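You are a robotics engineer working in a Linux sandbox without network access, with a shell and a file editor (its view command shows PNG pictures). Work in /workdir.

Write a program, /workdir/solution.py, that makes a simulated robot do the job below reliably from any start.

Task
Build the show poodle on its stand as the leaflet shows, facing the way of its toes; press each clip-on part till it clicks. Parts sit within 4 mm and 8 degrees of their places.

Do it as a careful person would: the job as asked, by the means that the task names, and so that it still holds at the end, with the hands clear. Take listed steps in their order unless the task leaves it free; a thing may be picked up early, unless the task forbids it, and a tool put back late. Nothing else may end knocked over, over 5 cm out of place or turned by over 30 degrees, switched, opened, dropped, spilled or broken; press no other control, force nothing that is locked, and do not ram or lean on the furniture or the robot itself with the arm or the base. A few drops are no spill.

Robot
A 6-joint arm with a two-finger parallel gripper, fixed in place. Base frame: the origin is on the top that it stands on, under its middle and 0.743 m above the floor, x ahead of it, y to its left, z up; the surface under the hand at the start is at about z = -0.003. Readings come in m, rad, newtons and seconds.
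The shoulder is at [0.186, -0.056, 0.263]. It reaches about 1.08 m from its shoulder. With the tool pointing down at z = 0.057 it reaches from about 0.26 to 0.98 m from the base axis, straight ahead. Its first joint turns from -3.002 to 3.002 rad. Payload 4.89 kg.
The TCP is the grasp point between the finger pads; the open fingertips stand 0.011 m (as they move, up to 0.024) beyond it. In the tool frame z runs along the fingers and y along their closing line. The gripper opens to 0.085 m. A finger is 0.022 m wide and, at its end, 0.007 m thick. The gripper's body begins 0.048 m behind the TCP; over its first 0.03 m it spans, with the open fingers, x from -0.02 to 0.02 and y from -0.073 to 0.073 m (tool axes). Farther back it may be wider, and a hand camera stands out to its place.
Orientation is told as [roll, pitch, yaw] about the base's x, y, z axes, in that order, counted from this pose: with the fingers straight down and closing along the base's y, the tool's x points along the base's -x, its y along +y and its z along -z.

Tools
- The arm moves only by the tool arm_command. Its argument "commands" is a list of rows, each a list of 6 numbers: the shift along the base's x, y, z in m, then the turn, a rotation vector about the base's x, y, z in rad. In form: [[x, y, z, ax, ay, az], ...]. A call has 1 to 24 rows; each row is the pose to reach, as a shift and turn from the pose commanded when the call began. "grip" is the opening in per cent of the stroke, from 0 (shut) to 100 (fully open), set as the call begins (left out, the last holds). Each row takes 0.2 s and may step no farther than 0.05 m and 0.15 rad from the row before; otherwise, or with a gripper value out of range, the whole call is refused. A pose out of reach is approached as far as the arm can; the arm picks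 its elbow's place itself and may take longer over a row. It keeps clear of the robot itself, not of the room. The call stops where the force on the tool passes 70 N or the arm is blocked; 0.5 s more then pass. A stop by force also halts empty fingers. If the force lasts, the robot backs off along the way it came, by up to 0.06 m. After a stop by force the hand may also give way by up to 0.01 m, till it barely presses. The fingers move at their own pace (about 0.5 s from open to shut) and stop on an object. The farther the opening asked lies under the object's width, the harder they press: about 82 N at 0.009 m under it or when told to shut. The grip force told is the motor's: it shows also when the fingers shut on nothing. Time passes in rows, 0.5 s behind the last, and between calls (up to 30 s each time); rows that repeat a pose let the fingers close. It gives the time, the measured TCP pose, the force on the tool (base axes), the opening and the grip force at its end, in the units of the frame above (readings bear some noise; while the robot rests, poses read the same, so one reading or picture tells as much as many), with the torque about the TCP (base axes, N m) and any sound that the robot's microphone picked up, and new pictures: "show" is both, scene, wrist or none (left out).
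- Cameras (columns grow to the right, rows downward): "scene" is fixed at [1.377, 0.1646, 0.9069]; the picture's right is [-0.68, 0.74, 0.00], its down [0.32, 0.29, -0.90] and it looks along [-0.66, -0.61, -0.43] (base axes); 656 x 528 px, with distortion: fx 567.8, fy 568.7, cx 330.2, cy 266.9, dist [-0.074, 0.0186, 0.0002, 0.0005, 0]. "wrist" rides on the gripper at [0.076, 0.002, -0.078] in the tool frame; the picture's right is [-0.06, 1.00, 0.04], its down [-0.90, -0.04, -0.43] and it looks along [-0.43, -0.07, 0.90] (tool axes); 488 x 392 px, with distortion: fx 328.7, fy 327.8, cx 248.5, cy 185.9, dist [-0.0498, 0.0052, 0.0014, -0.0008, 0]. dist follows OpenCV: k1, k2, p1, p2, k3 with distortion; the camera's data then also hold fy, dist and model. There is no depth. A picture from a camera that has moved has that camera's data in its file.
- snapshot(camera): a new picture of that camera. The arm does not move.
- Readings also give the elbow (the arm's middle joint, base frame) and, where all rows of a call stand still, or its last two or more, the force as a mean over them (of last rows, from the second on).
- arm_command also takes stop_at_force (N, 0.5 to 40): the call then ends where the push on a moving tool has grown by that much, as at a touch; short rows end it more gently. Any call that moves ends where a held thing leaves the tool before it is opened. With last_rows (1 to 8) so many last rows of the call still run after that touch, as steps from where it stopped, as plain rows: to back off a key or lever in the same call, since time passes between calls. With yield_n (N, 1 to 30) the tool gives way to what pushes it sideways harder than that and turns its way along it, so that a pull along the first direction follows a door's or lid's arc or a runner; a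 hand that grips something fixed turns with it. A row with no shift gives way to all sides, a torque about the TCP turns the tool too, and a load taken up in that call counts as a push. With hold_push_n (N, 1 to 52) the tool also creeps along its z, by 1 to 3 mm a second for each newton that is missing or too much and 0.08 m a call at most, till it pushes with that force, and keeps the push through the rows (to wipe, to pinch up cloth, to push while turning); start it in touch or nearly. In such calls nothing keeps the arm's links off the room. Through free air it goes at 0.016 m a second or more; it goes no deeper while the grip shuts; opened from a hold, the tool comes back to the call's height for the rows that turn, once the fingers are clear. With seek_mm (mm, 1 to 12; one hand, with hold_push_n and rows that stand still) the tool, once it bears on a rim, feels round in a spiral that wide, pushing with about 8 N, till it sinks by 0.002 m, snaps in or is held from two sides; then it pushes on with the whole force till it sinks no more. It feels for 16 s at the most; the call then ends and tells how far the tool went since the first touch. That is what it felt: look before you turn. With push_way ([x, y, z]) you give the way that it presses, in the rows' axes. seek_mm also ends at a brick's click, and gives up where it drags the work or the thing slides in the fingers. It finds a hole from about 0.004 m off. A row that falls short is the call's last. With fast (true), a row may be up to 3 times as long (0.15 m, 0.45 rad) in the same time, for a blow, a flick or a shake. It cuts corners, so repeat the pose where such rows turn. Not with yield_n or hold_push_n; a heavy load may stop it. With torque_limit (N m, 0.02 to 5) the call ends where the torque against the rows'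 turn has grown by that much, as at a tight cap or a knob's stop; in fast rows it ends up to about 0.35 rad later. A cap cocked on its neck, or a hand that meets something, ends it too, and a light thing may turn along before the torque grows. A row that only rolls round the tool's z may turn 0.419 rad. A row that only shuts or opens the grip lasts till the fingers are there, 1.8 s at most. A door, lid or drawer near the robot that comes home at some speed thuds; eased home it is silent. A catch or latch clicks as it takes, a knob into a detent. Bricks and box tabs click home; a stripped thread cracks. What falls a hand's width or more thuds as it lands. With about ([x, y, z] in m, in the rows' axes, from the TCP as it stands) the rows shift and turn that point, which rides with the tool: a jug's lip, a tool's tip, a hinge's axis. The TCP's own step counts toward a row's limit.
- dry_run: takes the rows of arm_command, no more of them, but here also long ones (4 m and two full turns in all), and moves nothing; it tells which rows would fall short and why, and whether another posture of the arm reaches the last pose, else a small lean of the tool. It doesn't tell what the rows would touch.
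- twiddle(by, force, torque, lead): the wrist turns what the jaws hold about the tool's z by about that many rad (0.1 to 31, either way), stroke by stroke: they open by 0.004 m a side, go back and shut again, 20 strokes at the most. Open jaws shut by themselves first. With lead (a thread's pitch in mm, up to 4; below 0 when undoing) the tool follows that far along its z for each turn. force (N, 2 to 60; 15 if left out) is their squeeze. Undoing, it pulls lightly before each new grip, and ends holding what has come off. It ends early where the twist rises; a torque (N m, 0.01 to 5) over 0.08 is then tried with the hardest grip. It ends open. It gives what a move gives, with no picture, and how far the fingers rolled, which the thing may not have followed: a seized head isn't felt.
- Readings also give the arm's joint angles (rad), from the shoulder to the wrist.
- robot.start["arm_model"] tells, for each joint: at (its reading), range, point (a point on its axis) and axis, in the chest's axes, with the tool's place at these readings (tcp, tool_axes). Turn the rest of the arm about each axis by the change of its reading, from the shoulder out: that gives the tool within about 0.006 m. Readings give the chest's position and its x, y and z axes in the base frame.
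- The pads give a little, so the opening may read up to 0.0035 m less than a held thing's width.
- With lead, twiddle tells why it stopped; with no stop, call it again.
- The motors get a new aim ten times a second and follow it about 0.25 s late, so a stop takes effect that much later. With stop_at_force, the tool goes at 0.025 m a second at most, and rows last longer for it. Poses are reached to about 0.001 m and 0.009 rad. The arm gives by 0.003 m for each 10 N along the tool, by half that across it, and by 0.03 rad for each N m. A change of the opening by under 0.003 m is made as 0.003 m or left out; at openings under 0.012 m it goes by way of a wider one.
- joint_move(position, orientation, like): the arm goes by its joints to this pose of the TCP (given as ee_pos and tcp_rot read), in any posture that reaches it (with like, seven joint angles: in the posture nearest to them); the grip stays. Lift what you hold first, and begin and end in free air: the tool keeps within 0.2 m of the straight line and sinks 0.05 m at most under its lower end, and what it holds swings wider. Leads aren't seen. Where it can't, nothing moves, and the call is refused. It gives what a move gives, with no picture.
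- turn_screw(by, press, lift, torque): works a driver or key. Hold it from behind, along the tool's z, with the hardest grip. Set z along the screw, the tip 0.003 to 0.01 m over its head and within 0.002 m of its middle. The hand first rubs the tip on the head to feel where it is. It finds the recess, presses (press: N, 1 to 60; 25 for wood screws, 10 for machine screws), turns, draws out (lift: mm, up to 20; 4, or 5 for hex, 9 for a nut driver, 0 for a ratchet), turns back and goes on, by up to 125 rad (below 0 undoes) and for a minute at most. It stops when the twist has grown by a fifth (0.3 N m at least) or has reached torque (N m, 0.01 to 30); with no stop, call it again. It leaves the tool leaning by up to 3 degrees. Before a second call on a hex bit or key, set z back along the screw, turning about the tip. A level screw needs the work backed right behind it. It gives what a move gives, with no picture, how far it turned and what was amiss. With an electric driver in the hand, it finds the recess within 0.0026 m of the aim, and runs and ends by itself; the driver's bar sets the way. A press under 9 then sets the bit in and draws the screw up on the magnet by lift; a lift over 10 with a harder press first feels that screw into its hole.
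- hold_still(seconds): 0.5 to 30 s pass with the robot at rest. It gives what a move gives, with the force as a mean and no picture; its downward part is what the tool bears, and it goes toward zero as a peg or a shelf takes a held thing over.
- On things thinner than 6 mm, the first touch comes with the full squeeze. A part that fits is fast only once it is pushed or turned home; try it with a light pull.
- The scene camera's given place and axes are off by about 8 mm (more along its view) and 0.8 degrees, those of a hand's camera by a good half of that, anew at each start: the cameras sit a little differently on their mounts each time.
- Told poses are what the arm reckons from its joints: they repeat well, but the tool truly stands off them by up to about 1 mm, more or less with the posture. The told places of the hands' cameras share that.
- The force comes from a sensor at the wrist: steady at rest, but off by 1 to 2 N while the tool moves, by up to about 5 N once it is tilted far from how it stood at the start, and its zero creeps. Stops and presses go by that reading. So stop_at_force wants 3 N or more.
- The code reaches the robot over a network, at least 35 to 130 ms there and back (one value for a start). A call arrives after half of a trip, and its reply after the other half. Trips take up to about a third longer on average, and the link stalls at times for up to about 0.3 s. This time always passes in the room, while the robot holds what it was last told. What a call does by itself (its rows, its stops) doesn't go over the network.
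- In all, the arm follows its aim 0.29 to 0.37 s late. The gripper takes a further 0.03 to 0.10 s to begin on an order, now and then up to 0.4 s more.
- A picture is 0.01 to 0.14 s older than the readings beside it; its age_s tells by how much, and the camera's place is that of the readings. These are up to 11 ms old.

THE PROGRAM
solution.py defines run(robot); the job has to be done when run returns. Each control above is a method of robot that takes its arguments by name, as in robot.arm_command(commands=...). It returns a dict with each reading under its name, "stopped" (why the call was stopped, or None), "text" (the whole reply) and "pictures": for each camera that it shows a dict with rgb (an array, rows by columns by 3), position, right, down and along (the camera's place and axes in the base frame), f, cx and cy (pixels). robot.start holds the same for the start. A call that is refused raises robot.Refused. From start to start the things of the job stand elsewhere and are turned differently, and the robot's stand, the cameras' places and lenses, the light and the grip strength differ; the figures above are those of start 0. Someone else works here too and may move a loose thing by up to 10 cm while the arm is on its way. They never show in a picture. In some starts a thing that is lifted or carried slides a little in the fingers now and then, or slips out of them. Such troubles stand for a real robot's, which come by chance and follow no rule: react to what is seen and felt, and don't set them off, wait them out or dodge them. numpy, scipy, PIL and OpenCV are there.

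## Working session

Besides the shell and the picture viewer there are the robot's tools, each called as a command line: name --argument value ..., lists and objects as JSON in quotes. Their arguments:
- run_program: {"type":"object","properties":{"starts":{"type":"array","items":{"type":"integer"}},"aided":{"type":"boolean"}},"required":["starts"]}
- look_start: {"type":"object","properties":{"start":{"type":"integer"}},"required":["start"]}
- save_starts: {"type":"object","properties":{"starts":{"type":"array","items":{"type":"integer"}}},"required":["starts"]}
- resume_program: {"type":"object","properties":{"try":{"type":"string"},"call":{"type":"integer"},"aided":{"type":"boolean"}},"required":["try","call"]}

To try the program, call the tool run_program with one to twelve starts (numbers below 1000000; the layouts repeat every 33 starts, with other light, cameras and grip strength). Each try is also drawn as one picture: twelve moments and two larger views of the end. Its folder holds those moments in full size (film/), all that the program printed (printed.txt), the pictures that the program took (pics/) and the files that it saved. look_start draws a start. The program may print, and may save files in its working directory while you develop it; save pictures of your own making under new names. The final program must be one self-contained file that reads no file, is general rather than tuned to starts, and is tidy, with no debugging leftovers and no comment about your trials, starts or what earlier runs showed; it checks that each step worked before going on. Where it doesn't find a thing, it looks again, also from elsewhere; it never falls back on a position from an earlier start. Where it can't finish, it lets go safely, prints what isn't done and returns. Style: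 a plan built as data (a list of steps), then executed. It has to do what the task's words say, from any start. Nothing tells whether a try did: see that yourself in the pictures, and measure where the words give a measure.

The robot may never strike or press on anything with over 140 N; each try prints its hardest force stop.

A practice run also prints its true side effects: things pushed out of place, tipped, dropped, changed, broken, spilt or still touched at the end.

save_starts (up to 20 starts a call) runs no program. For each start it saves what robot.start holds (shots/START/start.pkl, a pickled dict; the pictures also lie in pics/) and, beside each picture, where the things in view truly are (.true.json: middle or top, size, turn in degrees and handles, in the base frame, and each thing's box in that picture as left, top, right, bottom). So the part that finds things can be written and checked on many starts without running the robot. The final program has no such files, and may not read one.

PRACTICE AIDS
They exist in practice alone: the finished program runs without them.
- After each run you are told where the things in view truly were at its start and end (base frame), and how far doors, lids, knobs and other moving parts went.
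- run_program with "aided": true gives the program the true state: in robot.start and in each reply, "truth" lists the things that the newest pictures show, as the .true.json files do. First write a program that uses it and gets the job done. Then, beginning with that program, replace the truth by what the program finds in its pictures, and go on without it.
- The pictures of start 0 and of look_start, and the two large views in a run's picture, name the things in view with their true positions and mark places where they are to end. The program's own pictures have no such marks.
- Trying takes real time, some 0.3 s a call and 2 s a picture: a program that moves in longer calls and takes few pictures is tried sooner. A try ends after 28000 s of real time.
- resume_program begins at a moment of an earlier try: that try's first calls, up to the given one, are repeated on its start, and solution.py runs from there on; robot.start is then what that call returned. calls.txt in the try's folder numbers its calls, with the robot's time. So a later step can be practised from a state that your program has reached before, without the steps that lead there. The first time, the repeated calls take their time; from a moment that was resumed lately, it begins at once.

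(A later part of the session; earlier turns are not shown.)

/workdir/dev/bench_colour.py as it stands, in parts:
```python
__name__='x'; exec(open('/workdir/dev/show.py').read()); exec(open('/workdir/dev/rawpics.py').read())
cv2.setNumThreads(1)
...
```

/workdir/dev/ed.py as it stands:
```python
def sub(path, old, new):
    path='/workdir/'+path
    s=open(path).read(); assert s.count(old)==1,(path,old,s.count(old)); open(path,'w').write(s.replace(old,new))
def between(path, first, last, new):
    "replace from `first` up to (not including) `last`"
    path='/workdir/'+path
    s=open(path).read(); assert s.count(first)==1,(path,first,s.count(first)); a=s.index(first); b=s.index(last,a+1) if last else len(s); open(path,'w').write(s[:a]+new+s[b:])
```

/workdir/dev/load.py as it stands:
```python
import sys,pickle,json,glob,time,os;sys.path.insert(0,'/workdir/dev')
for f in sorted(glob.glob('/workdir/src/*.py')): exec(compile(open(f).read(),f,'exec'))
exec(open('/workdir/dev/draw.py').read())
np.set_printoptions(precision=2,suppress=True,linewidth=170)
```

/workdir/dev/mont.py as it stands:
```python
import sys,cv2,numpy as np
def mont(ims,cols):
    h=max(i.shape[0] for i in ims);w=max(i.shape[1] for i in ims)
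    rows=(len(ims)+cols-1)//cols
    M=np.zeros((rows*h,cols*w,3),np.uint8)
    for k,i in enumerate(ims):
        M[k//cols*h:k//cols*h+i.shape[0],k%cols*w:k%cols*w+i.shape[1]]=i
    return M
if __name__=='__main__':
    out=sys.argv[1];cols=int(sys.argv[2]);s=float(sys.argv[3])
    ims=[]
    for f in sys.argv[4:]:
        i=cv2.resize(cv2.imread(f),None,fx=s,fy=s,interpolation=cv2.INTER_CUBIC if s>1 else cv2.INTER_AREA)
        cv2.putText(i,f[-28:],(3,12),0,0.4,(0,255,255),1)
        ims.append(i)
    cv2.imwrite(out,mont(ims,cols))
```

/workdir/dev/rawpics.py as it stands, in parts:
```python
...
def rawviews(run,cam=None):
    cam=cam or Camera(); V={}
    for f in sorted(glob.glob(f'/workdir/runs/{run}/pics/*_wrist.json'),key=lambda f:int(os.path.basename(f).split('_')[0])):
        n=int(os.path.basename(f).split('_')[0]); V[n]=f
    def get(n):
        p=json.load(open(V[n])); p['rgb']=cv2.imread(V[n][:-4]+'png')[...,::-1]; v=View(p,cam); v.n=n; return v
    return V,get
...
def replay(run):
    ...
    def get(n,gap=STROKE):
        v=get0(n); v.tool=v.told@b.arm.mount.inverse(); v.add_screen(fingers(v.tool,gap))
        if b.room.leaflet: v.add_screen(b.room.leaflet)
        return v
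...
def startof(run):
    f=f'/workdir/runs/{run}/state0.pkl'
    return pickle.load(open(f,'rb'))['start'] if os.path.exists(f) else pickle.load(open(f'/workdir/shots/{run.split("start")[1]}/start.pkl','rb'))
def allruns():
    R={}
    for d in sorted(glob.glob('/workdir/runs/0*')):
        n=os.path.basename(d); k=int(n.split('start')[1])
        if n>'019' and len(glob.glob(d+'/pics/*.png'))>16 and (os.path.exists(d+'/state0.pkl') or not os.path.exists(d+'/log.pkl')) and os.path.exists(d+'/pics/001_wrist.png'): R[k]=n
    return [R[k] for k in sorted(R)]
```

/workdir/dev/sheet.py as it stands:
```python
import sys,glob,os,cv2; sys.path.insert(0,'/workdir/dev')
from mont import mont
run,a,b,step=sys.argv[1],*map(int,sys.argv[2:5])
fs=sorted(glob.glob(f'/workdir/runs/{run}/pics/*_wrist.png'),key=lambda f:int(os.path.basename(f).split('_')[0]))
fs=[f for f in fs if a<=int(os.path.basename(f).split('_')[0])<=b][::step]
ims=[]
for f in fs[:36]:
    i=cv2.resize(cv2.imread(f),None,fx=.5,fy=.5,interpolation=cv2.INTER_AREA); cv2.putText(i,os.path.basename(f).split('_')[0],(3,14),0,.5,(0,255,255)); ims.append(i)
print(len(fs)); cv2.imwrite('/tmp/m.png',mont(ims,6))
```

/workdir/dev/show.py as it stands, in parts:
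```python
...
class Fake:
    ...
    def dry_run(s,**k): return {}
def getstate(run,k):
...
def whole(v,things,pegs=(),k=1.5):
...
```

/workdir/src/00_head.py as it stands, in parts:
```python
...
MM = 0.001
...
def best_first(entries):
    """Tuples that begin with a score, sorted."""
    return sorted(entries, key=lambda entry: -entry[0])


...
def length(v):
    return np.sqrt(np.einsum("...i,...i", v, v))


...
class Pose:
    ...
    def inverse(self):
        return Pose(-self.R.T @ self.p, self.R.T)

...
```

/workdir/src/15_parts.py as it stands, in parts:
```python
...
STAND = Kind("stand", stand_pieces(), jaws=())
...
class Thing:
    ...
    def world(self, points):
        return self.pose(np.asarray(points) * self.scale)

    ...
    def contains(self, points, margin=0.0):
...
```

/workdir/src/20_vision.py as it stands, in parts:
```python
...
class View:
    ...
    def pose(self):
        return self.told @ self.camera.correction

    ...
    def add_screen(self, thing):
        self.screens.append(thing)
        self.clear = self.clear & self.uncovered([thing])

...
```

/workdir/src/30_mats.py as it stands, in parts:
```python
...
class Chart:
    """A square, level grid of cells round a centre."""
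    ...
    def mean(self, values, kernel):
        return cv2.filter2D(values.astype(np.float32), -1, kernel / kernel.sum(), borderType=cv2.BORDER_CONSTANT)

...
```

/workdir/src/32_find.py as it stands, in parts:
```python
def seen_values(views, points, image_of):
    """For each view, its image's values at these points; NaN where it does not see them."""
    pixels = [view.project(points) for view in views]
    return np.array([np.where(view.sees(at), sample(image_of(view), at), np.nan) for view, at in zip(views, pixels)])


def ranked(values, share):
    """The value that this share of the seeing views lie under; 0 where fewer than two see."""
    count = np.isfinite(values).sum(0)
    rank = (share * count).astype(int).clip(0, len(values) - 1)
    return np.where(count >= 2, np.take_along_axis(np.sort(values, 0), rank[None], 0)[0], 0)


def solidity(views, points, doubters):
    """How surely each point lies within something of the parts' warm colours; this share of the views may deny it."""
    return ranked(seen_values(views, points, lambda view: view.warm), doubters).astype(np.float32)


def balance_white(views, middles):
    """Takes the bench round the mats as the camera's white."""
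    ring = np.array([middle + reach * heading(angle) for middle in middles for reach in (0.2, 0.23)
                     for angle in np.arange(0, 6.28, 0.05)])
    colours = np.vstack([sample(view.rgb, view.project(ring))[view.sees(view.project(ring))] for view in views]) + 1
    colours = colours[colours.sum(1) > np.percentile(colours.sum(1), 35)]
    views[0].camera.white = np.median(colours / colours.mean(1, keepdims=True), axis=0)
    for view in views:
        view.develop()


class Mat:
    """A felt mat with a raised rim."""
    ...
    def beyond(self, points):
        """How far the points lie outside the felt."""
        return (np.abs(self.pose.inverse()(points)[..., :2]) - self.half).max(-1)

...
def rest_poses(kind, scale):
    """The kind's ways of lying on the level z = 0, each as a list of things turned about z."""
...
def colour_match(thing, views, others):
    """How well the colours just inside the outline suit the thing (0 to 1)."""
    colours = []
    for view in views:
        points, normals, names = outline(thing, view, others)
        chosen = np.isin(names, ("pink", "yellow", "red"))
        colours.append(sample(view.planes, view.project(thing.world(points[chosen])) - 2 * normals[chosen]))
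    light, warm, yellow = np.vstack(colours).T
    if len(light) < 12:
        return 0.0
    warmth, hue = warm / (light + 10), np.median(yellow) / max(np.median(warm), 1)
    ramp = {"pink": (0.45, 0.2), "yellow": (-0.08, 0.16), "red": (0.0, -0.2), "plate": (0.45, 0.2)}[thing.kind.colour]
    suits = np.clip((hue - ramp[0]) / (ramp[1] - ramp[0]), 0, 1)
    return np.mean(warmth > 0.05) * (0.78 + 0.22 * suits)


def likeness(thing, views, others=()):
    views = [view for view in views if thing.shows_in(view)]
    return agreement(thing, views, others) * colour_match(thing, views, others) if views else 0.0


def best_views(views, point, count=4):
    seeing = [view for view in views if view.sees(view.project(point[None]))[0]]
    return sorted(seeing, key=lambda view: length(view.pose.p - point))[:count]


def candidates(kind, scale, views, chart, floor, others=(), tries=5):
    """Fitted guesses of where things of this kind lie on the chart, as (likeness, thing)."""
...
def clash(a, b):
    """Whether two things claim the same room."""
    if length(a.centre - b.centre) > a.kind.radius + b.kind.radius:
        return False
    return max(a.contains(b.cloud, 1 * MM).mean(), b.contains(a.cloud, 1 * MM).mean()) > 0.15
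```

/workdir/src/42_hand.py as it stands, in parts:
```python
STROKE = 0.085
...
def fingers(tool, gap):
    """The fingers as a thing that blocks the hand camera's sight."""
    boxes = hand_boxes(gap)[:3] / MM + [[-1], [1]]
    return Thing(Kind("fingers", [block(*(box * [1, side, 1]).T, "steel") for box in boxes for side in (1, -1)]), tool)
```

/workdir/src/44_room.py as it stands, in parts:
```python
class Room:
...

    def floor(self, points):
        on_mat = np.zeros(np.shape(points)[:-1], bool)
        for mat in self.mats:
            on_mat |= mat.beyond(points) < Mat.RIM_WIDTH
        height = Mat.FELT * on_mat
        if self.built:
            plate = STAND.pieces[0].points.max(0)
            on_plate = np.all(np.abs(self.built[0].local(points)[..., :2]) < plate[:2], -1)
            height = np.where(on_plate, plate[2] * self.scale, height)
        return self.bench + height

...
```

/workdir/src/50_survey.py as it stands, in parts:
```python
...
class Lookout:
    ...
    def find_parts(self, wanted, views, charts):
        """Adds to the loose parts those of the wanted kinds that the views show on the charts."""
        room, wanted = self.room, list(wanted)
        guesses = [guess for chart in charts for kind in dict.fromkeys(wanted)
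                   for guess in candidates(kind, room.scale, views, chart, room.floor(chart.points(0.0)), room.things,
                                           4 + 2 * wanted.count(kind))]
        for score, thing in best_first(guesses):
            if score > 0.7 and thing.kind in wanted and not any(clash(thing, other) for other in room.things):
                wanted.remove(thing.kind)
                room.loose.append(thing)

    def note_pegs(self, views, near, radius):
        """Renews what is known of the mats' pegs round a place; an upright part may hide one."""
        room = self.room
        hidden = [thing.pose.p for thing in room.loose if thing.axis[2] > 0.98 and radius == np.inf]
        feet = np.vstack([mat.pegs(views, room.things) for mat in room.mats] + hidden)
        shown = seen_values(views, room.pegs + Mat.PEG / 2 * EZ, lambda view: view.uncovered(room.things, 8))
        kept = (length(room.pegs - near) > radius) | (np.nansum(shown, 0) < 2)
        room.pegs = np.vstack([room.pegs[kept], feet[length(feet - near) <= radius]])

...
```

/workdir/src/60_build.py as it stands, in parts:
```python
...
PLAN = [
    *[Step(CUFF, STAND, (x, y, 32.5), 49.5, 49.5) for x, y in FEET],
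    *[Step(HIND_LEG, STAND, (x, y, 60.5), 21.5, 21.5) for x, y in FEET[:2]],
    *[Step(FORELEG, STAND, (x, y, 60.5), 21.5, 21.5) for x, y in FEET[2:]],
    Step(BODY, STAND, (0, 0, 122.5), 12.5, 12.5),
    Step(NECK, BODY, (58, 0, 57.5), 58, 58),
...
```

View /tmp/m.png

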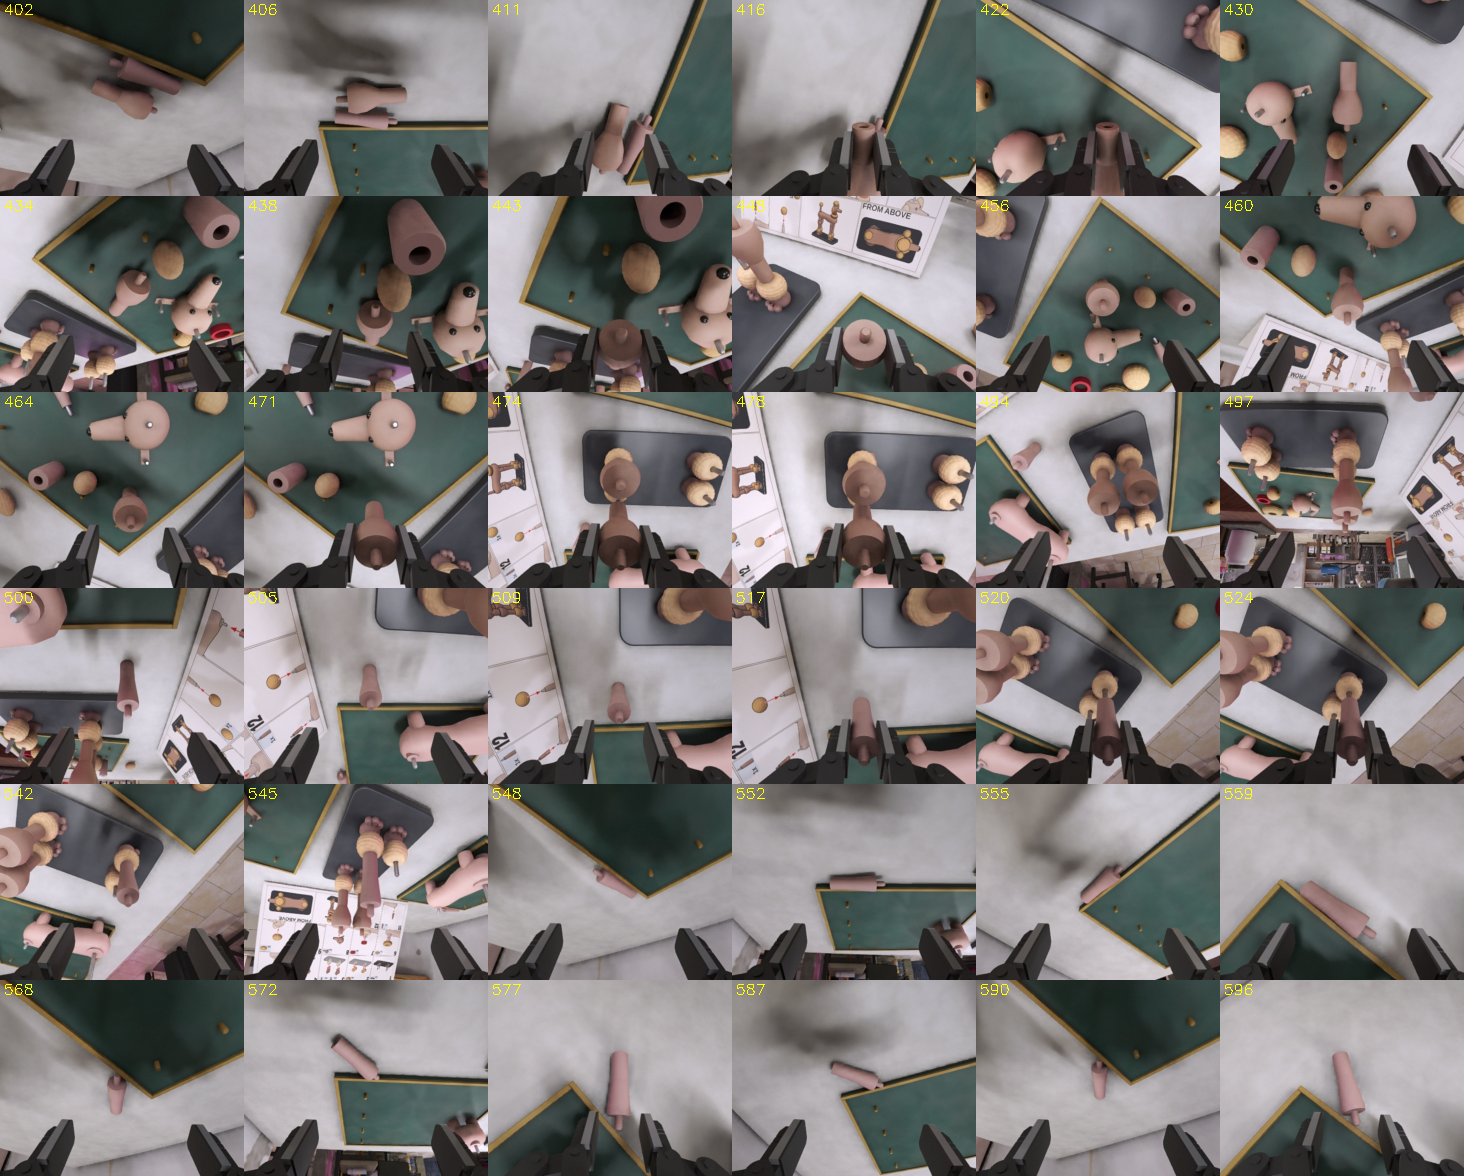

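```bash
cd /workdir && python3 dev/sheet.py 046_start3017 600 660 1; cat > /tmp/resume_test.py <<'E'
import numpy as np
def run(robot):
    s=robot.start
    print({k:v for k,v in s.items() if k in ('ee_pos','tcp_rot','joint angles','elbow','text')})
    r=robot.arm_command(commands=[[0]*6]); print(r['ee_pos'],r['tcp_rot'],r['joint angles'])
    for rows in ([[0,0,.05,0,0,0]],[[0,0,.1,0,0,0],[0,0,.25,0,0,0]],[[0,0,.25,0,0,0],[.3,0,.25,0,0,0]],[[0,0,.1,0,0,0],[0,0,.1,0,0,1]],[[0,0,.1,0,0,0],[0,0,.1,0,0,-1]]):
        print(rows,robot.dry_run(commands=rows)['text'][:400])
E
grep -n snapshot runs/046_start3023/calls.txt | tail -2; python3 -c "
import pickle; print(pickle.load(open('shots/3023/start.pkl','rb'))['arm_model']['range'])"
```

```text
14
453:453 721.3 s snapshot
461:461 731.4 s snapshot
[[-2.96706, 2.96706], [-1.65806, 1.95477], [0.0, 0.0], [0.03491, 2.86234], [-1.15192, 4.76475], [-2.96706, 2.96706], [-3.05433, 3.05433]]
```

View /tmp/m.png

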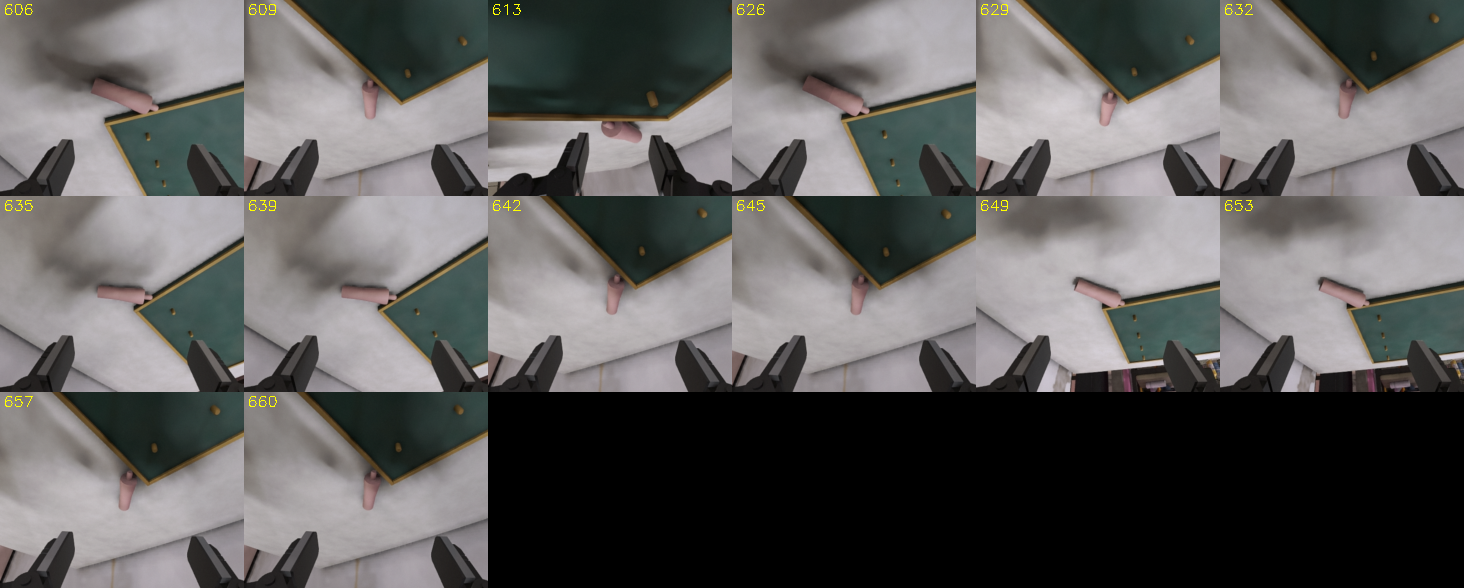

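```bash
for i in $(seq 57); do [ -f /tmp/bash_jobs.1000/3b6c6d643fca/rc ] && break; sleep 10; done; cat /tmp/bc?.txt | sed 's/_start/ /; s/0\././g' | sort -k2 -n | cut -d' ' -f2,4-
```

```text
1 paw [.15 .18] pink [.14 .18] tail [.13 .18] yel [.18 .21] bench [-.02 -.    .03] felt -.16 
2 paw [.17 .22] pink [.16 .2 ] tail [.15 .17] yel [.22 .27] bench [-.04 -.01  .01] felt -.16 
3 paw [.17 .22] pink [.17 .2 ] tail [.15 .18] yel [.23 .27] bench [-.02 -.01  .06] felt -.16 
4 paw [.14 .18] pink [.18 .22] tail [.13 .15] yel [.18 .23] bench [-.02 -.01  .03] felt -.15 
5 paw [.13 .16] pink [.15 .19] tail [.18 .24] yel [.2  .25] bench [-.02 -.01  .07] felt -.18 
6 paw [.18 .23] pink [.18 .2 ] tail [.14 .17] yel [.22 .26] bench [-.01 -.    .03] felt -.14 
7 paw [.15 .2 ] pink [.11 .14] tail [.09 .12] yel [.17 .21] bench [-.01 -.    .03] felt -.14 {'pompom': 1}
8 paw [.16 .22] pink [.12 .17] tail None yel [.16 .19] bench [-.01 -.    .02] felt -.18 {'tail': 1}
9 paw [.14 .18] pink [.18 .22] tail [.12 .14] yel [.21 .25] bench [-.02 -.    .06] felt -.19 
10 paw [.17 .25] pink [.18 .21] tail [.12 .15] yel [.21 .27] bench [-.03 -.02  .01] felt -.21 
11 paw [.14 .19] pink [.14 .19] tail [.11 .13] yel [.18 .24] bench [-.01 -.    .07] felt -.14 
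12 paw [.19 .23] pink [.18 .23] tail [.13 .17] yel [.2  .24] bench [-.02 -.    .06] felt -.16 
14 paw [.19 .26] pink [.2  .24] tail [.21 .24] yel [.26 .3 ] bench [-.04 -.01  .02] felt -.14 
15 paw [.2  .25] pink [.21 .24] tail [.2  .31] yel [.22 .27] bench [-.01 -.    .04] felt -.18 
16 paw [.16 .2 ] pink [.17 .21] tail [.15 .19] yel [.22 .27] bench [-.01 -.    .04] felt -.14 
17 paw [.16 .21] pink [.16 .19] tail None yel [.18 .22] bench [-.01 -.01  .02] felt -.15 {'tail': 1}
18 paw [.15 .19] pink [.13 .18] tail [.16 .29] yel [.18 .23] bench [-.02  .    .04] felt -.15 
19 paw [.13 .18] pink [.16 .19] tail [.13 .16] yel [.16 .2 ] bench [-.01 -.01  .01] felt -.13 
20 paw [.13 .17] pink [.18 .2 ] tail [.17 .19] yel [.17 .22] bench [-.02 -.01  .04] felt -.18 
21 paw [.18 .22] pink [.14 .16] tail [.17 .19] yel [.21 .25] bench [-.01 -.    .01] felt -.12 
22 paw [.17 .22] pink [.18 .21] tail [.14 .16] yel [.21 .26] bench [-.01 -.01  .03] felt -.17 
23 paw [.13 .17] pink [.16 .2 ] tail None yel [.18 .21] bench [-.01 -.01  .05] felt -.19 {'tail': 1}
24 paw [.18 .25] pink [.16 .2 ] tail [.14 .16] yel [.19 .24] bench [-.02 -.01  .03] felt -.15 
25 paw [.13 .18] pink [.14 .17] tail [.11 .14] yel [.16 .2 ] bench [-.03 -.    .05] felt -.20 
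26 paw [.17 .22] pink [.14 .18] tail [.15 .19] yel [.17 .21] bench [-.01 -.    .06] felt -.16 
27 paw [.19 .24] pink [.17 .2 ] tail [.12 .14] yel [.19 .25] bench [-.01 -.01  .01] felt -.16 
28 paw [.13 .17] pink [.14 .17] tail None yel [.16 .21] bench [-.01 -.01  .03] felt -.17 {'tail': 1}
29 paw [.17 .24] pink [.19 .22] tail [.22 .25] yel [.21 .26] bench [-.02 -.01  .02] felt -.13 
30 paw [.19 .26] pink [.14 .18] tail [.16 .2 ] yel [.21 .26] bench [-.01 -.01  .03] felt -.17 
31 paw [.12 .2 ] pink [.12 .18] tail [.15 .17] yel [.2  .25] bench [-.02 -.01  .06] felt -.14 
32 paw [.2  .26] pink [.15 .19] tail [.11 .13] yel [.17 .22] bench [-.01  .    .02] felt -.17 
990 paw [.12 .17] pink [.13 .16] tail [.16 .21] yel [.17 .21] bench [-.02 -.    .04] felt -.17 
991 paw [.16 .19] pink [.18 .21] tail [.16 .23] yel [.19 .23] bench [-.01 -.    .05] felt -.18 
992 paw [.2  .26] pink [.17 .19] tail None yel [.2  .24] bench [-.01 -.    .05] felt -.17 {'tail': 1}
995 paw [.17 .22] pink [.18 .22] tail [.16 .21] yel [.29 .36] bench [-.02 -.01  .06] felt -.18 
996 paw [.17 .23] pink [.18 .22] tail [.15 .18] yel [.22 .26] bench [-.02 -.01  .02] felt -.18 
998 paw [.15 .2 ] pink [.16 .21] tail [.14 .18] yel [.2  .23] bench [-.01 -.01  .01] felt -.19 
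999 paw [.14 .18] pink [.13 .17] tail [.12 .15] yel [.17 .21] bench [-.01 -.    .03] felt -.14 {'hind leg': 1}
1000 paw [.16 .22] pink [.17 .2 ] tail [.14 .18] yel [.21 .25] bench [-.02 -.01  .02] felt -.18 
1004 paw [.17 .24] pink [.15 .17] tail [.18 .21] yel [.24 .31] bench [-.02 -.01  .02] felt -.12 
1010 paw [.17 .21] pink [.14 .17] tail [.15 .17] yel [.18 .22] bench [-.03 -.    .05] felt -.19 
1015 paw [.17 .21] pink [.19 .22] tail [.13 .18] yel [.24 .28] bench [-.05 -.01  .03] felt -.22 
1018 paw [.17 .21] pink [.16 .21] tail None yel [.25 .32] bench [-.02 -.    .07] felt -.18 {'tail': 1}
1019 paw [.18 .24] pink [.16 .19] tail [.14 .15] yel [.23 .26] bench [-.01 -.    .04] felt -.14 
1020 paw [.2  .25] pink [.21 .25] tail [.22 .26] yel [.21 .28] bench [-.02 -.01  .02] felt -.20 
1021 paw [.16 .23] pink [.13 .16] tail [.1  .13] yel [.15 .19] bench [-.02 -.01  .03] felt -.14 {'foreleg': 1, 'head': 1}
1022 paw [.18 .22] pink [.16 .18] tail [.11 .13] yel [.2  .24] bench [-.01 -.    .01] felt -.16 
1028 paw [.19 .28] pink [.14 .18] tail [.16 .22] yel [.19 .24] bench [-.02 -.01  .04] felt -.19 
1037 paw [.14 .21] pink [.13 .15] tail [.18 .21] yel [.23 .29] bench [-.03 -.01  .03] felt -.15 
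1052 paw [.19 .27] pink [.17 .21] tail [.15 .17] yel [.22 .28] bench [-.02 -.01  .04] felt -.18 
3003 paw [.19 .25] pink [.15 .18] tail [.13 .16] yel [.18 .22] bench [-.01 -.01  .06] felt -.15 
3004 paw [.2  .26] pink [.16 .2 ] tail [.19 .23] yel [.19 .23] bench [-.02 -.01  .07] felt -.14 
3005 paw [.2  .26] pink [.17 .21] tail [.16 .19] yel [.23 .27] bench [-.02 -.    .03] felt -.18 
3006 paw [.16 .22] pink [.13 .17] tail [.17 .2 ] yel [.21 .25] bench [-.02 -.01  .05] felt -.16 
3007 paw [.12 .15] pink [.13 .17] tail None yel [.18 .21] bench [-.02 -.    .02] felt -.18 {'tail': 1}
3008 paw [.14 .18] pink [.13 .17] tail [.16 .21] yel [.19 .23] bench [-.02 -.    .05] felt -.19 
3009 paw [.16 .21] pink [.18 .21] tail None yel [.2  .24] bench [-.01 -.    .02] felt -.15 {'tail': 1}
3010 paw [.17 .21] pink [.17 .2 ] tail [.14 .17] yel [.24 .28] bench [-.02 -.01  .02] felt -.17 
3011 paw [.15 .21] pink [.17 .21] tail [.2  .25] yel [.23 .29] bench [-.01 -.01  .01] felt -.14 
3012 paw [.14 .2 ] pink [.13 .17] tail [.14 .17] yel [.15 .2 ] bench [-.02 -.02  .06] felt -.17 {'hind leg': 1}
3013 paw [.15 .19] pink [.17 .2 ] tail [.19 .23] yel [.24 .29] bench [-.02 -.    .01] felt -.16 
3014 paw [.16 .22] pink [.16 .22] tail [.12 .14] yel [.17 .21] bench [-.01 -.    .05] felt -.15 
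3015 paw [.13 .17] pink [.15 .17] tail [.14 .17] yel [.22 .26] bench [-.01 -.01  .07] felt -.12 
3016 paw [.18 .22] pink [.19 .22] tail [.14 .16] yel [.25 .29] bench [-.01 -.01  .02] felt -.17 
3017 paw [.18 .23] pink [.16 .19] tail [.15 .17] yel [.2  .24] bench [-.02 -.01  .02] felt -.18 
3018 paw [.19 .24] pink [.22 .25] tail [.19 .29] yel [.25 .32] bench [-.01 -.    .04] felt -.15 
3019 paw [.2  .27] pink [.19 .22] tail [.17 .2 ] yel [.27 .34] bench [-.01 -.01  .04] felt -.17 
3020 paw [.13 .17] pink [.14 .18] tail None yel [.14 .17] bench [-.01 -.    .01] felt -.17 {'tail': 1}
3021 paw [.16 .2 ] pink [.17 .21] tail [.15 .26] yel [.19 .29] bench [-.01 -.    .07] felt -.15 
3022 paw [.1  .14] pink [.12 .15] tail None yel [.16 .2 ] bench [-.01 -.    .02] felt -.15 {'hind leg': 1, 'foreleg': 1, 'tail': 1}
3023 paw [.13 .18] pink [.16 .19] tail [.14 .15] yel [.19 .24] bench [-.02 -.01  .08] felt -.16 
3024 paw [.16 .21] pink [.15 .19] tail [.14 .18] yel [.2  .25] bench [-.01 -.    .02] felt -.14 
3025 paw [.13 .16] pink [.13 .15] tail [.11 .13] yel [.18 .21] bench [-.01 -.    .02] felt -.15 
3026 paw [.17 .21] pink [.15 .18] tail [.13 .15] yel [.18 .22] bench [-.02 -.01  .05] felt -.17 
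```

```bash
cd /workdir && cat dev/ed.py; grep -n "candidates(\|solidity(\|\.warm\b" src/*.py dev/hooks.py; cat dev/hooks.py
```

```text
def sub(path, old, new):
    path='/workdir/'+path
    s=open(path).read(); assert s.count(old)==1,(path,old,s.count(old)); open(path,'w').write(s.replace(old,new))
def between(path, first, last, new):
    "replace from `first` up to (not including) `last`"
    path='/workdir/'+path
    s=open(path).read(); assert s.count(first)==1,(path,first,s.count(first)); a=s.index(first); b=s.index(last,a+1) if last else len(s); open(path,'w').write(s[:a]+new+s[b:])
src/20_vision.py:35:        self.warm = np.clip((self.warmth - 0.05) / 0.06, 0, 1)
src/32_find.py:14:def solidity(views, points, doubters):
src/32_find.py:16:    return ranked(seen_values(views, points, lambda view: view.warm), doubters).astype(np.float32)
src/32_find.py:164:def candidates(kind, scale, views, chart, floor, others=(), tries=5):
src/32_find.py:169:        solid = solidity(views, chart.points(floor + things[0].world(main.centre)[2]), 0.5 if kind is STAND else 0.22)
src/50_survey.py:71:        for _, stand in candidates(STAND, 1.0, views, Chart(middle, 0.3, 2 * MM), self.room.bench)[:4]:
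src/50_survey.py:88:                   for guess in candidates(kind, room.scale, views, chart, room.floor(chart.points(0.0)), room.things,
src/50_survey.py:136:        guesses += candidates(kind, room.scale, views, chart, room.floor(chart.points(0.0)), others, 2)
src/50_survey.py:214:                             for _, stand in candidates(STAND, room.scale, views, Chart(model.pose.p, 0.3, 2 * MM), room.bench)]
def _survey(self, c, r, w):
    a = self.arm; st = self.room.built[0]
    L('SURVEY scale %.4f bench %.1f' % (self.room.scale, self.room.bench * 1e3), 'corr', a.camera.correction.p * 1e3, np.degrees(rotvec_of(a.camera.correction.R)).round(2).tolist(), len(self.room.loose), 'parts', len(self.room.pegs), 'pegs')
    for t in self.room.things: L('   s', t.kind.name, t.centre * 1e3, 'tilt %.0f' % tilt(t), terr(t)); note('survey', t)
wrap(Lookout, 'survey', None, _survey)
def _measure(self, c, r, t):
    L(' measure', t.kind.name, t.centre * 1e3, 'moved', (t.centre - c) * 1e3, 'tilt %.0f' % tilt(t), terr(t), 'like %.2f views %d' % (likeness(t, r, self.room.things), len(r)) if r else 'GONE'); note('measure', t)
wrap(Lookout, 'measure', lambda self, t: t.centre, _measure)
def _load(self, c, r, v, *a, **k):
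    t = self.arm.load
    L(' load d', (t.centre - c.centre) * 1e3, 'base d', (t.pose.p - c.pose.p) * 1e3, 'rot', np.degrees(rotvec_of(t.pose.R @ c.pose.R.T)), 'slant %.1f' % np.degrees(angle_between(t.axis, -EZ)), 'agree %.2f' % agreement(self.arm.held, [v]), terr(self.arm.held)); note('load', self.arm.held)
wrap(Lookout, 'measure_load', lambda self, v, *a, **k: self.arm.load.at(self.arm.load.pose), _load)
def _model(self, c, r, v, o=()):
    t = self.room.built[0]
    L(' model d', (t.pose.p - c.p) * 1e3, 'yaw %.2f' % np.degrees(rotvec_of(t.pose.R @ c.R.T))[2], 'agree %.2f' % agreement(Group(self.room.built), v, o), r, terr(t), *(("headyaw %.1f" % np.degrees(bearing(self.room.head[0].pose.R[:, 0])), [u["yaw"] for u in self.arm.robot.truth if "head" in u["name"]]) if self.room.head else ())); note('model', t)
wrap(Lookout, 'measure_model', lambda self, *a: self.room.built[0].pose, _model)
def _seated(self, c, r, t, step):
    P = [self.room.seat(step)]
    L(' seated', t.kind.name, 'd', (t.pose.p - P[0].p) * 1e3, 'rot', np.degrees(rotvec_of(t.pose.R @ P[0].R.T)), terr(t), '' if r else 'NOT SEEN'); note('seated', t)
wrap(Lookout, 'measure_seated', None, _seated)
wrap(Builder, 'close_on', lambda self, t, g, goal: L(' grasp w%.1f o%.1f m%.1f tilt%.0f slant%.0f' % (g.width * 1e3, g.opening * 1e3, g.merit, np.degrees(angle_between(g.tool.R[:, 2], -EZ)), np.degrees(angle_between(g.tool.R[:, 2], -t.axis))), g.stages), lambda self, c, r, *a: L('  gap %.1f/%.0f' % (self.arm.gap * 1e3, self.arm.reading['grasp_force']), r))
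_g = grasps
def grasps(t, arm, *a):
    t0 = time.process_time(); r = _g(t, arm, *a)
    if len(r) < 10: L(' GRASPS', len(r))
    return r
for _n in ('set_down', 'fit', 'let_go', 'recover', 'thread', 'press_on', 'straighten_head', 'shove'): wrap(Builder, _n, lambda self, *a, _n=_n, **k: L(' ' + _n))
wrap(Lookout, 'search', lambda self, *a: L(' SEARCH', a[0].name, a[1][0] * 1e3, len(a[1])))
wrap(Builder, 'overshadowed', None, lambda self, c, r, s: L(' OVERSHADOWED', r.kind.name) if r else None)
wrap(Builder, 'tool_for', None, lambda self, c, r, s: L(' home', r.p * 1e3))
_ti = Trouble.__init__
def _tr(self, *a): Exception.__init__(self, *a); L(' TROUBLE', *a)
Trouble.__init__ = _tr
wrap(Builder, 'in_the_way', None, lambda self, c, r, t: L(' OVERSH in the way:', r.kind.name) if r else None)
```

```bash
cd /workdir && python3 - <<'E'
exec(open('/workdir/dev/ed.py').read())
sub('src/20_vision.py',"        self.warm = np.clip((self.warmth - 0.05) / 0.06, 0, 1)\n","")
between('src/32_find.py',"def solidity(","def balance_white",'''def solidity(views, points, doubters, palest):
    """How surely each point lies within something warmer in colour than `palest`; this share of the views may deny it."""
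    warmth = seen_values(views, points, lambda view: view.warmth)
    return ranked(np.clip((warmth - palest) / 0.055, 0, 1), doubters).astype(np.float32)


''')
sub('src/32_find.py','''def candidates(kind, scale, views, chart, floor, others=(), tries=5):
    """Fitted guesses of where things of this kind lie on the chart, as (likeness, thing)."""
    found = []
    for things in rest_poses(kind, scale):
        main = next(piece for piece in kind.pieces if piece.colour != "plate")
        solid = solidity(views, chart.points(floor + things[0].world(main.centre)[2]), 0.5 if kind is STAND else 0.22)
''','''def candidates(kind, room, views, chart, others=(), tries=5):
    """Fitted guesses of where things of this kind lie on the chart, beside the others, as (likeness, thing)."""
    main = next(piece for piece in kind.pieces if piece.colour != "plate")
    floor = room.bench if kind is STAND else room.floor(chart.points(0.0))
    palest, found = np.where(room.on_mat(chart.points(0.0), -3 * MM), -0.01, 0.04), []
    for things in rest_poses(kind, room.scale):
        points = chart.points(floor + things[0].world(main.centre)[2])
        solid = solidity(views, points, 0.5 if kind is STAND else 0.22, palest)
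        for other in others:
            solid[solid > 0] *= ~other.contains(points[solid > 0], 2 * MM)
''')
sub('src/32_find.py',"np.mean(warmth > 0.05)","np.mean(warmth > 0.04)")
sub('src/50_survey.py',"candidates(STAND, 1.0, views, Chart(middle, 0.3, 2 * MM), self.room.bench)","candidates(STAND, self.room, views, Chart(middle, 0.3, 2 * MM))")
sub('src/50_survey.py',"candidates(STAND, room.scale, views, Chart(model.pose.p, 0.3, 2 * MM), room.bench)","candidates(STAND, room, views, Chart(model.pose.p, 0.3, 2 * MM))")
sub('src/50_survey.py',"candidates(kind, room.scale, views, chart, room.floor(chart.points(0.0)), others, 2)","candidates(kind, room, views, chart, others, 2)")
between('src/50_survey.py',"        guesses = [guess for chart in charts for kind","    def note_pegs",'''        for tries, least in ((3, 0.85), (10, 0.7)):
            guesses = [guess for chart in charts for kind in dict.fromkeys(wanted)
                       for guess in candidates(kind, room, views, chart, room.things, tries + 2 * wanted.count(kind))]
            for score, thing in best_first(guesses):
                if score > least and thing.kind in wanted and not any(clash(thing, other) for other in room.things):
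                    wanted.remove(thing.kind)
                    room.loose.append(thing)

''')
sub('src/44_room.py','''    def floor(self, points):
        on_mat = np.zeros(np.shape(points)[:-1], bool)
        for mat in self.mats:
            on_mat |= mat.beyond(points) < Mat.RIM_WIDTH
        height = Mat.FELT * on_mat
''','''    def on_mat(self, points, margin):
        found = np.zeros(np.shape(points)[:-1], bool)
        for mat in self.mats:
            found |= mat.beyond(points) < margin
        return found

    def floor(self, points):
        height = Mat.FELT * self.on_mat(points, Mat.RIM_WIDTH)
''')
E
cat > dev/bench_survey.py <<'E'
__name__='x'; exec(open('/workdir/dev/show.py').read()); exec(open('/workdir/dev/rawpics.py').read())
cv2.setNumThreads(1)
import collections
old={**pickle.load(open('/tmp/bencha_0.pkl','rb')),**pickle.load(open('/tmp/bencha_1.pkl','rb'))}
runs=[r for r in allruns() if len(sys.argv)<3 or r.split('start')[1] in sys.argv[2:]]
os.makedirs('/tmp/rooms',exist_ok=True)
for run in runs[int(sys.argv[1])::2]:
    t0=time.time()
    try: b,V,get=replay(run)
    except Exception as e: print(run,'ERR',repr(e),flush=True); continue
    r=b.room; vs=[get(n) for n in [n for n in V if n>1][:16]]
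    miss=collections.Counter(s.kind.name for s in PLAN)-collections.Counter(t.kind.name for t in r.loose)
    new=[(t.kind.name,(t.centre*1e3).round().tolist(),round(float(likeness(t,best_views(vs,t.centre),r.things)),2)) for t in r.loose if not any(n==t.kind.name and length(c-t.centre)<.004 for n,c,a in old[run])]
    print(run,'%.0fs'%(time.time()-t0),'MISSING %s'%dict(miss) if miss else '',new or '',flush=True)
    dump=lambda t:(t.kind.name, t.pose.p, t.pose.R, t.scale)
    pickle.dump(dict(n=0,start=startof(run),bench=r.bench, scale=r.scale, pegs=r.pegs, mats=[(m.pose.p, m.pose.R, m.half) for m in r.mats], leaf=(r.leaflet.kind.points, r.leaflet.pose.p, r.leaflet.pose.R),built=[dump(t) for t in r.built], loose=[dump(t) for t in r.loose], cam=(b.arm.camera.correction.p, b.arm.camera.correction.R, b.arm.camera.white), mount=(b.arm.mount.p, b.arm.mount.R), reading={x: y for x, y in b.arm.reading.items() if x != 'pictures'}),open(f'/workdir/runs/{run}/statereplay.pkl','wb'))
E
cp /tmp/bencha_?.pkl dev/
export OMP_NUM_THREADS=1 OPENBLAS_NUM_THREADS=1
S="7 8 17 23 28 992 999 1018 1021 3007 3009 3012 3020 3022 3017 3023"
(python3 dev/bench_survey.py 0 $S > /tmp/bs0.txt 2>&1 & python3 dev/bench_survey.py 1 $S > /tmp/bs1.txt 2>&1; wait); cat /tmp/bs?.txt
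```

```text
031_start7 55s  [('pompom', [608.0, -853.0, 15.0], 0.94)]
029_start17 52s  [('tail', [309.0, -138.0, 9.0], 0.77)]
019_start28 50s  [('tail', [624.0, -7.0, 6.0], 0.92)]
035_start999 48s MISSING {'hind leg': 1} 
035_start1021 43s  [('head', [549.0, -69.0, 26.0], 0.98), ('foreleg', [569.0, -578.0, 11.0], 0.96)]
038_start3009 47s  [('tail', [530.0, -53.0, 6.0], 0.99)]
046_start3017 68s  
046_start3022 56s  [('foreleg', [273.0, -693.0, 10.0], 0.91), ('tail', [436.0, -201.0, 6.0], 0.96), ('hind leg', [208.0, -785.0, 6.0], 0.84)]
021_start8 47s  [('tail', [311.0, -203.0, 2.0], 0.91)]
029_start23 48s  [('tail', [339.0, -184.0, 14.0], 1.0)]
037_start992 61s  [('tail', [596.0, -119.0, 7.0], 0.97)]
035_start1018 49s MISSING {'tail': 1} 
038_start3007 45s  [('tail', [647.0, -73.0, 5.0], 0.83)]
038_start3012 45s  [('hind leg', [511.0, -550.0, 11.0], 0.73)]
046_start3020 45s  [('tail', [331.0, -125.0, 10.0], 0.82)]
046_start3023 57s  
```

```bash
cd /workdir && cat >> dev/rawpics.py <<'E'
def replayed(run):
    b=getstate(run,'replay'); V,get0=rawviews(run,b.arm.camera)
    def get(n,gap=STROKE):
        v=get0(n); v.tool=v.told@b.arm.mount.inverse(); v.add_screen(fingers(v.tool,gap)); v.add_screen(b.room.leaflet); return v
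    return b,V,get
E
cat > /tmp/c.py <<'E'
__name__='x'; exec(open('/workdir/dev/show.py').read()); exec(open('/workdir/dev/rawpics.py').read())
from mont import mont
ims=[]
for run,ks in (('035_start999',(10,11)),('035_start1018',(2,4)),('038_start3012',(11,)),('029_start17',(4,))):
    b,V,get=replayed(run); ns=list(V)
    ims+=[whole(get(ns[k]),b.room.things,k=2.2)[180:650,260:860] for k in ks]
cv2.imwrite('/tmp/m.png',mont(ims,2))
E
python3 /tmp/c.py | tail -6
```

```text
(no output)
```

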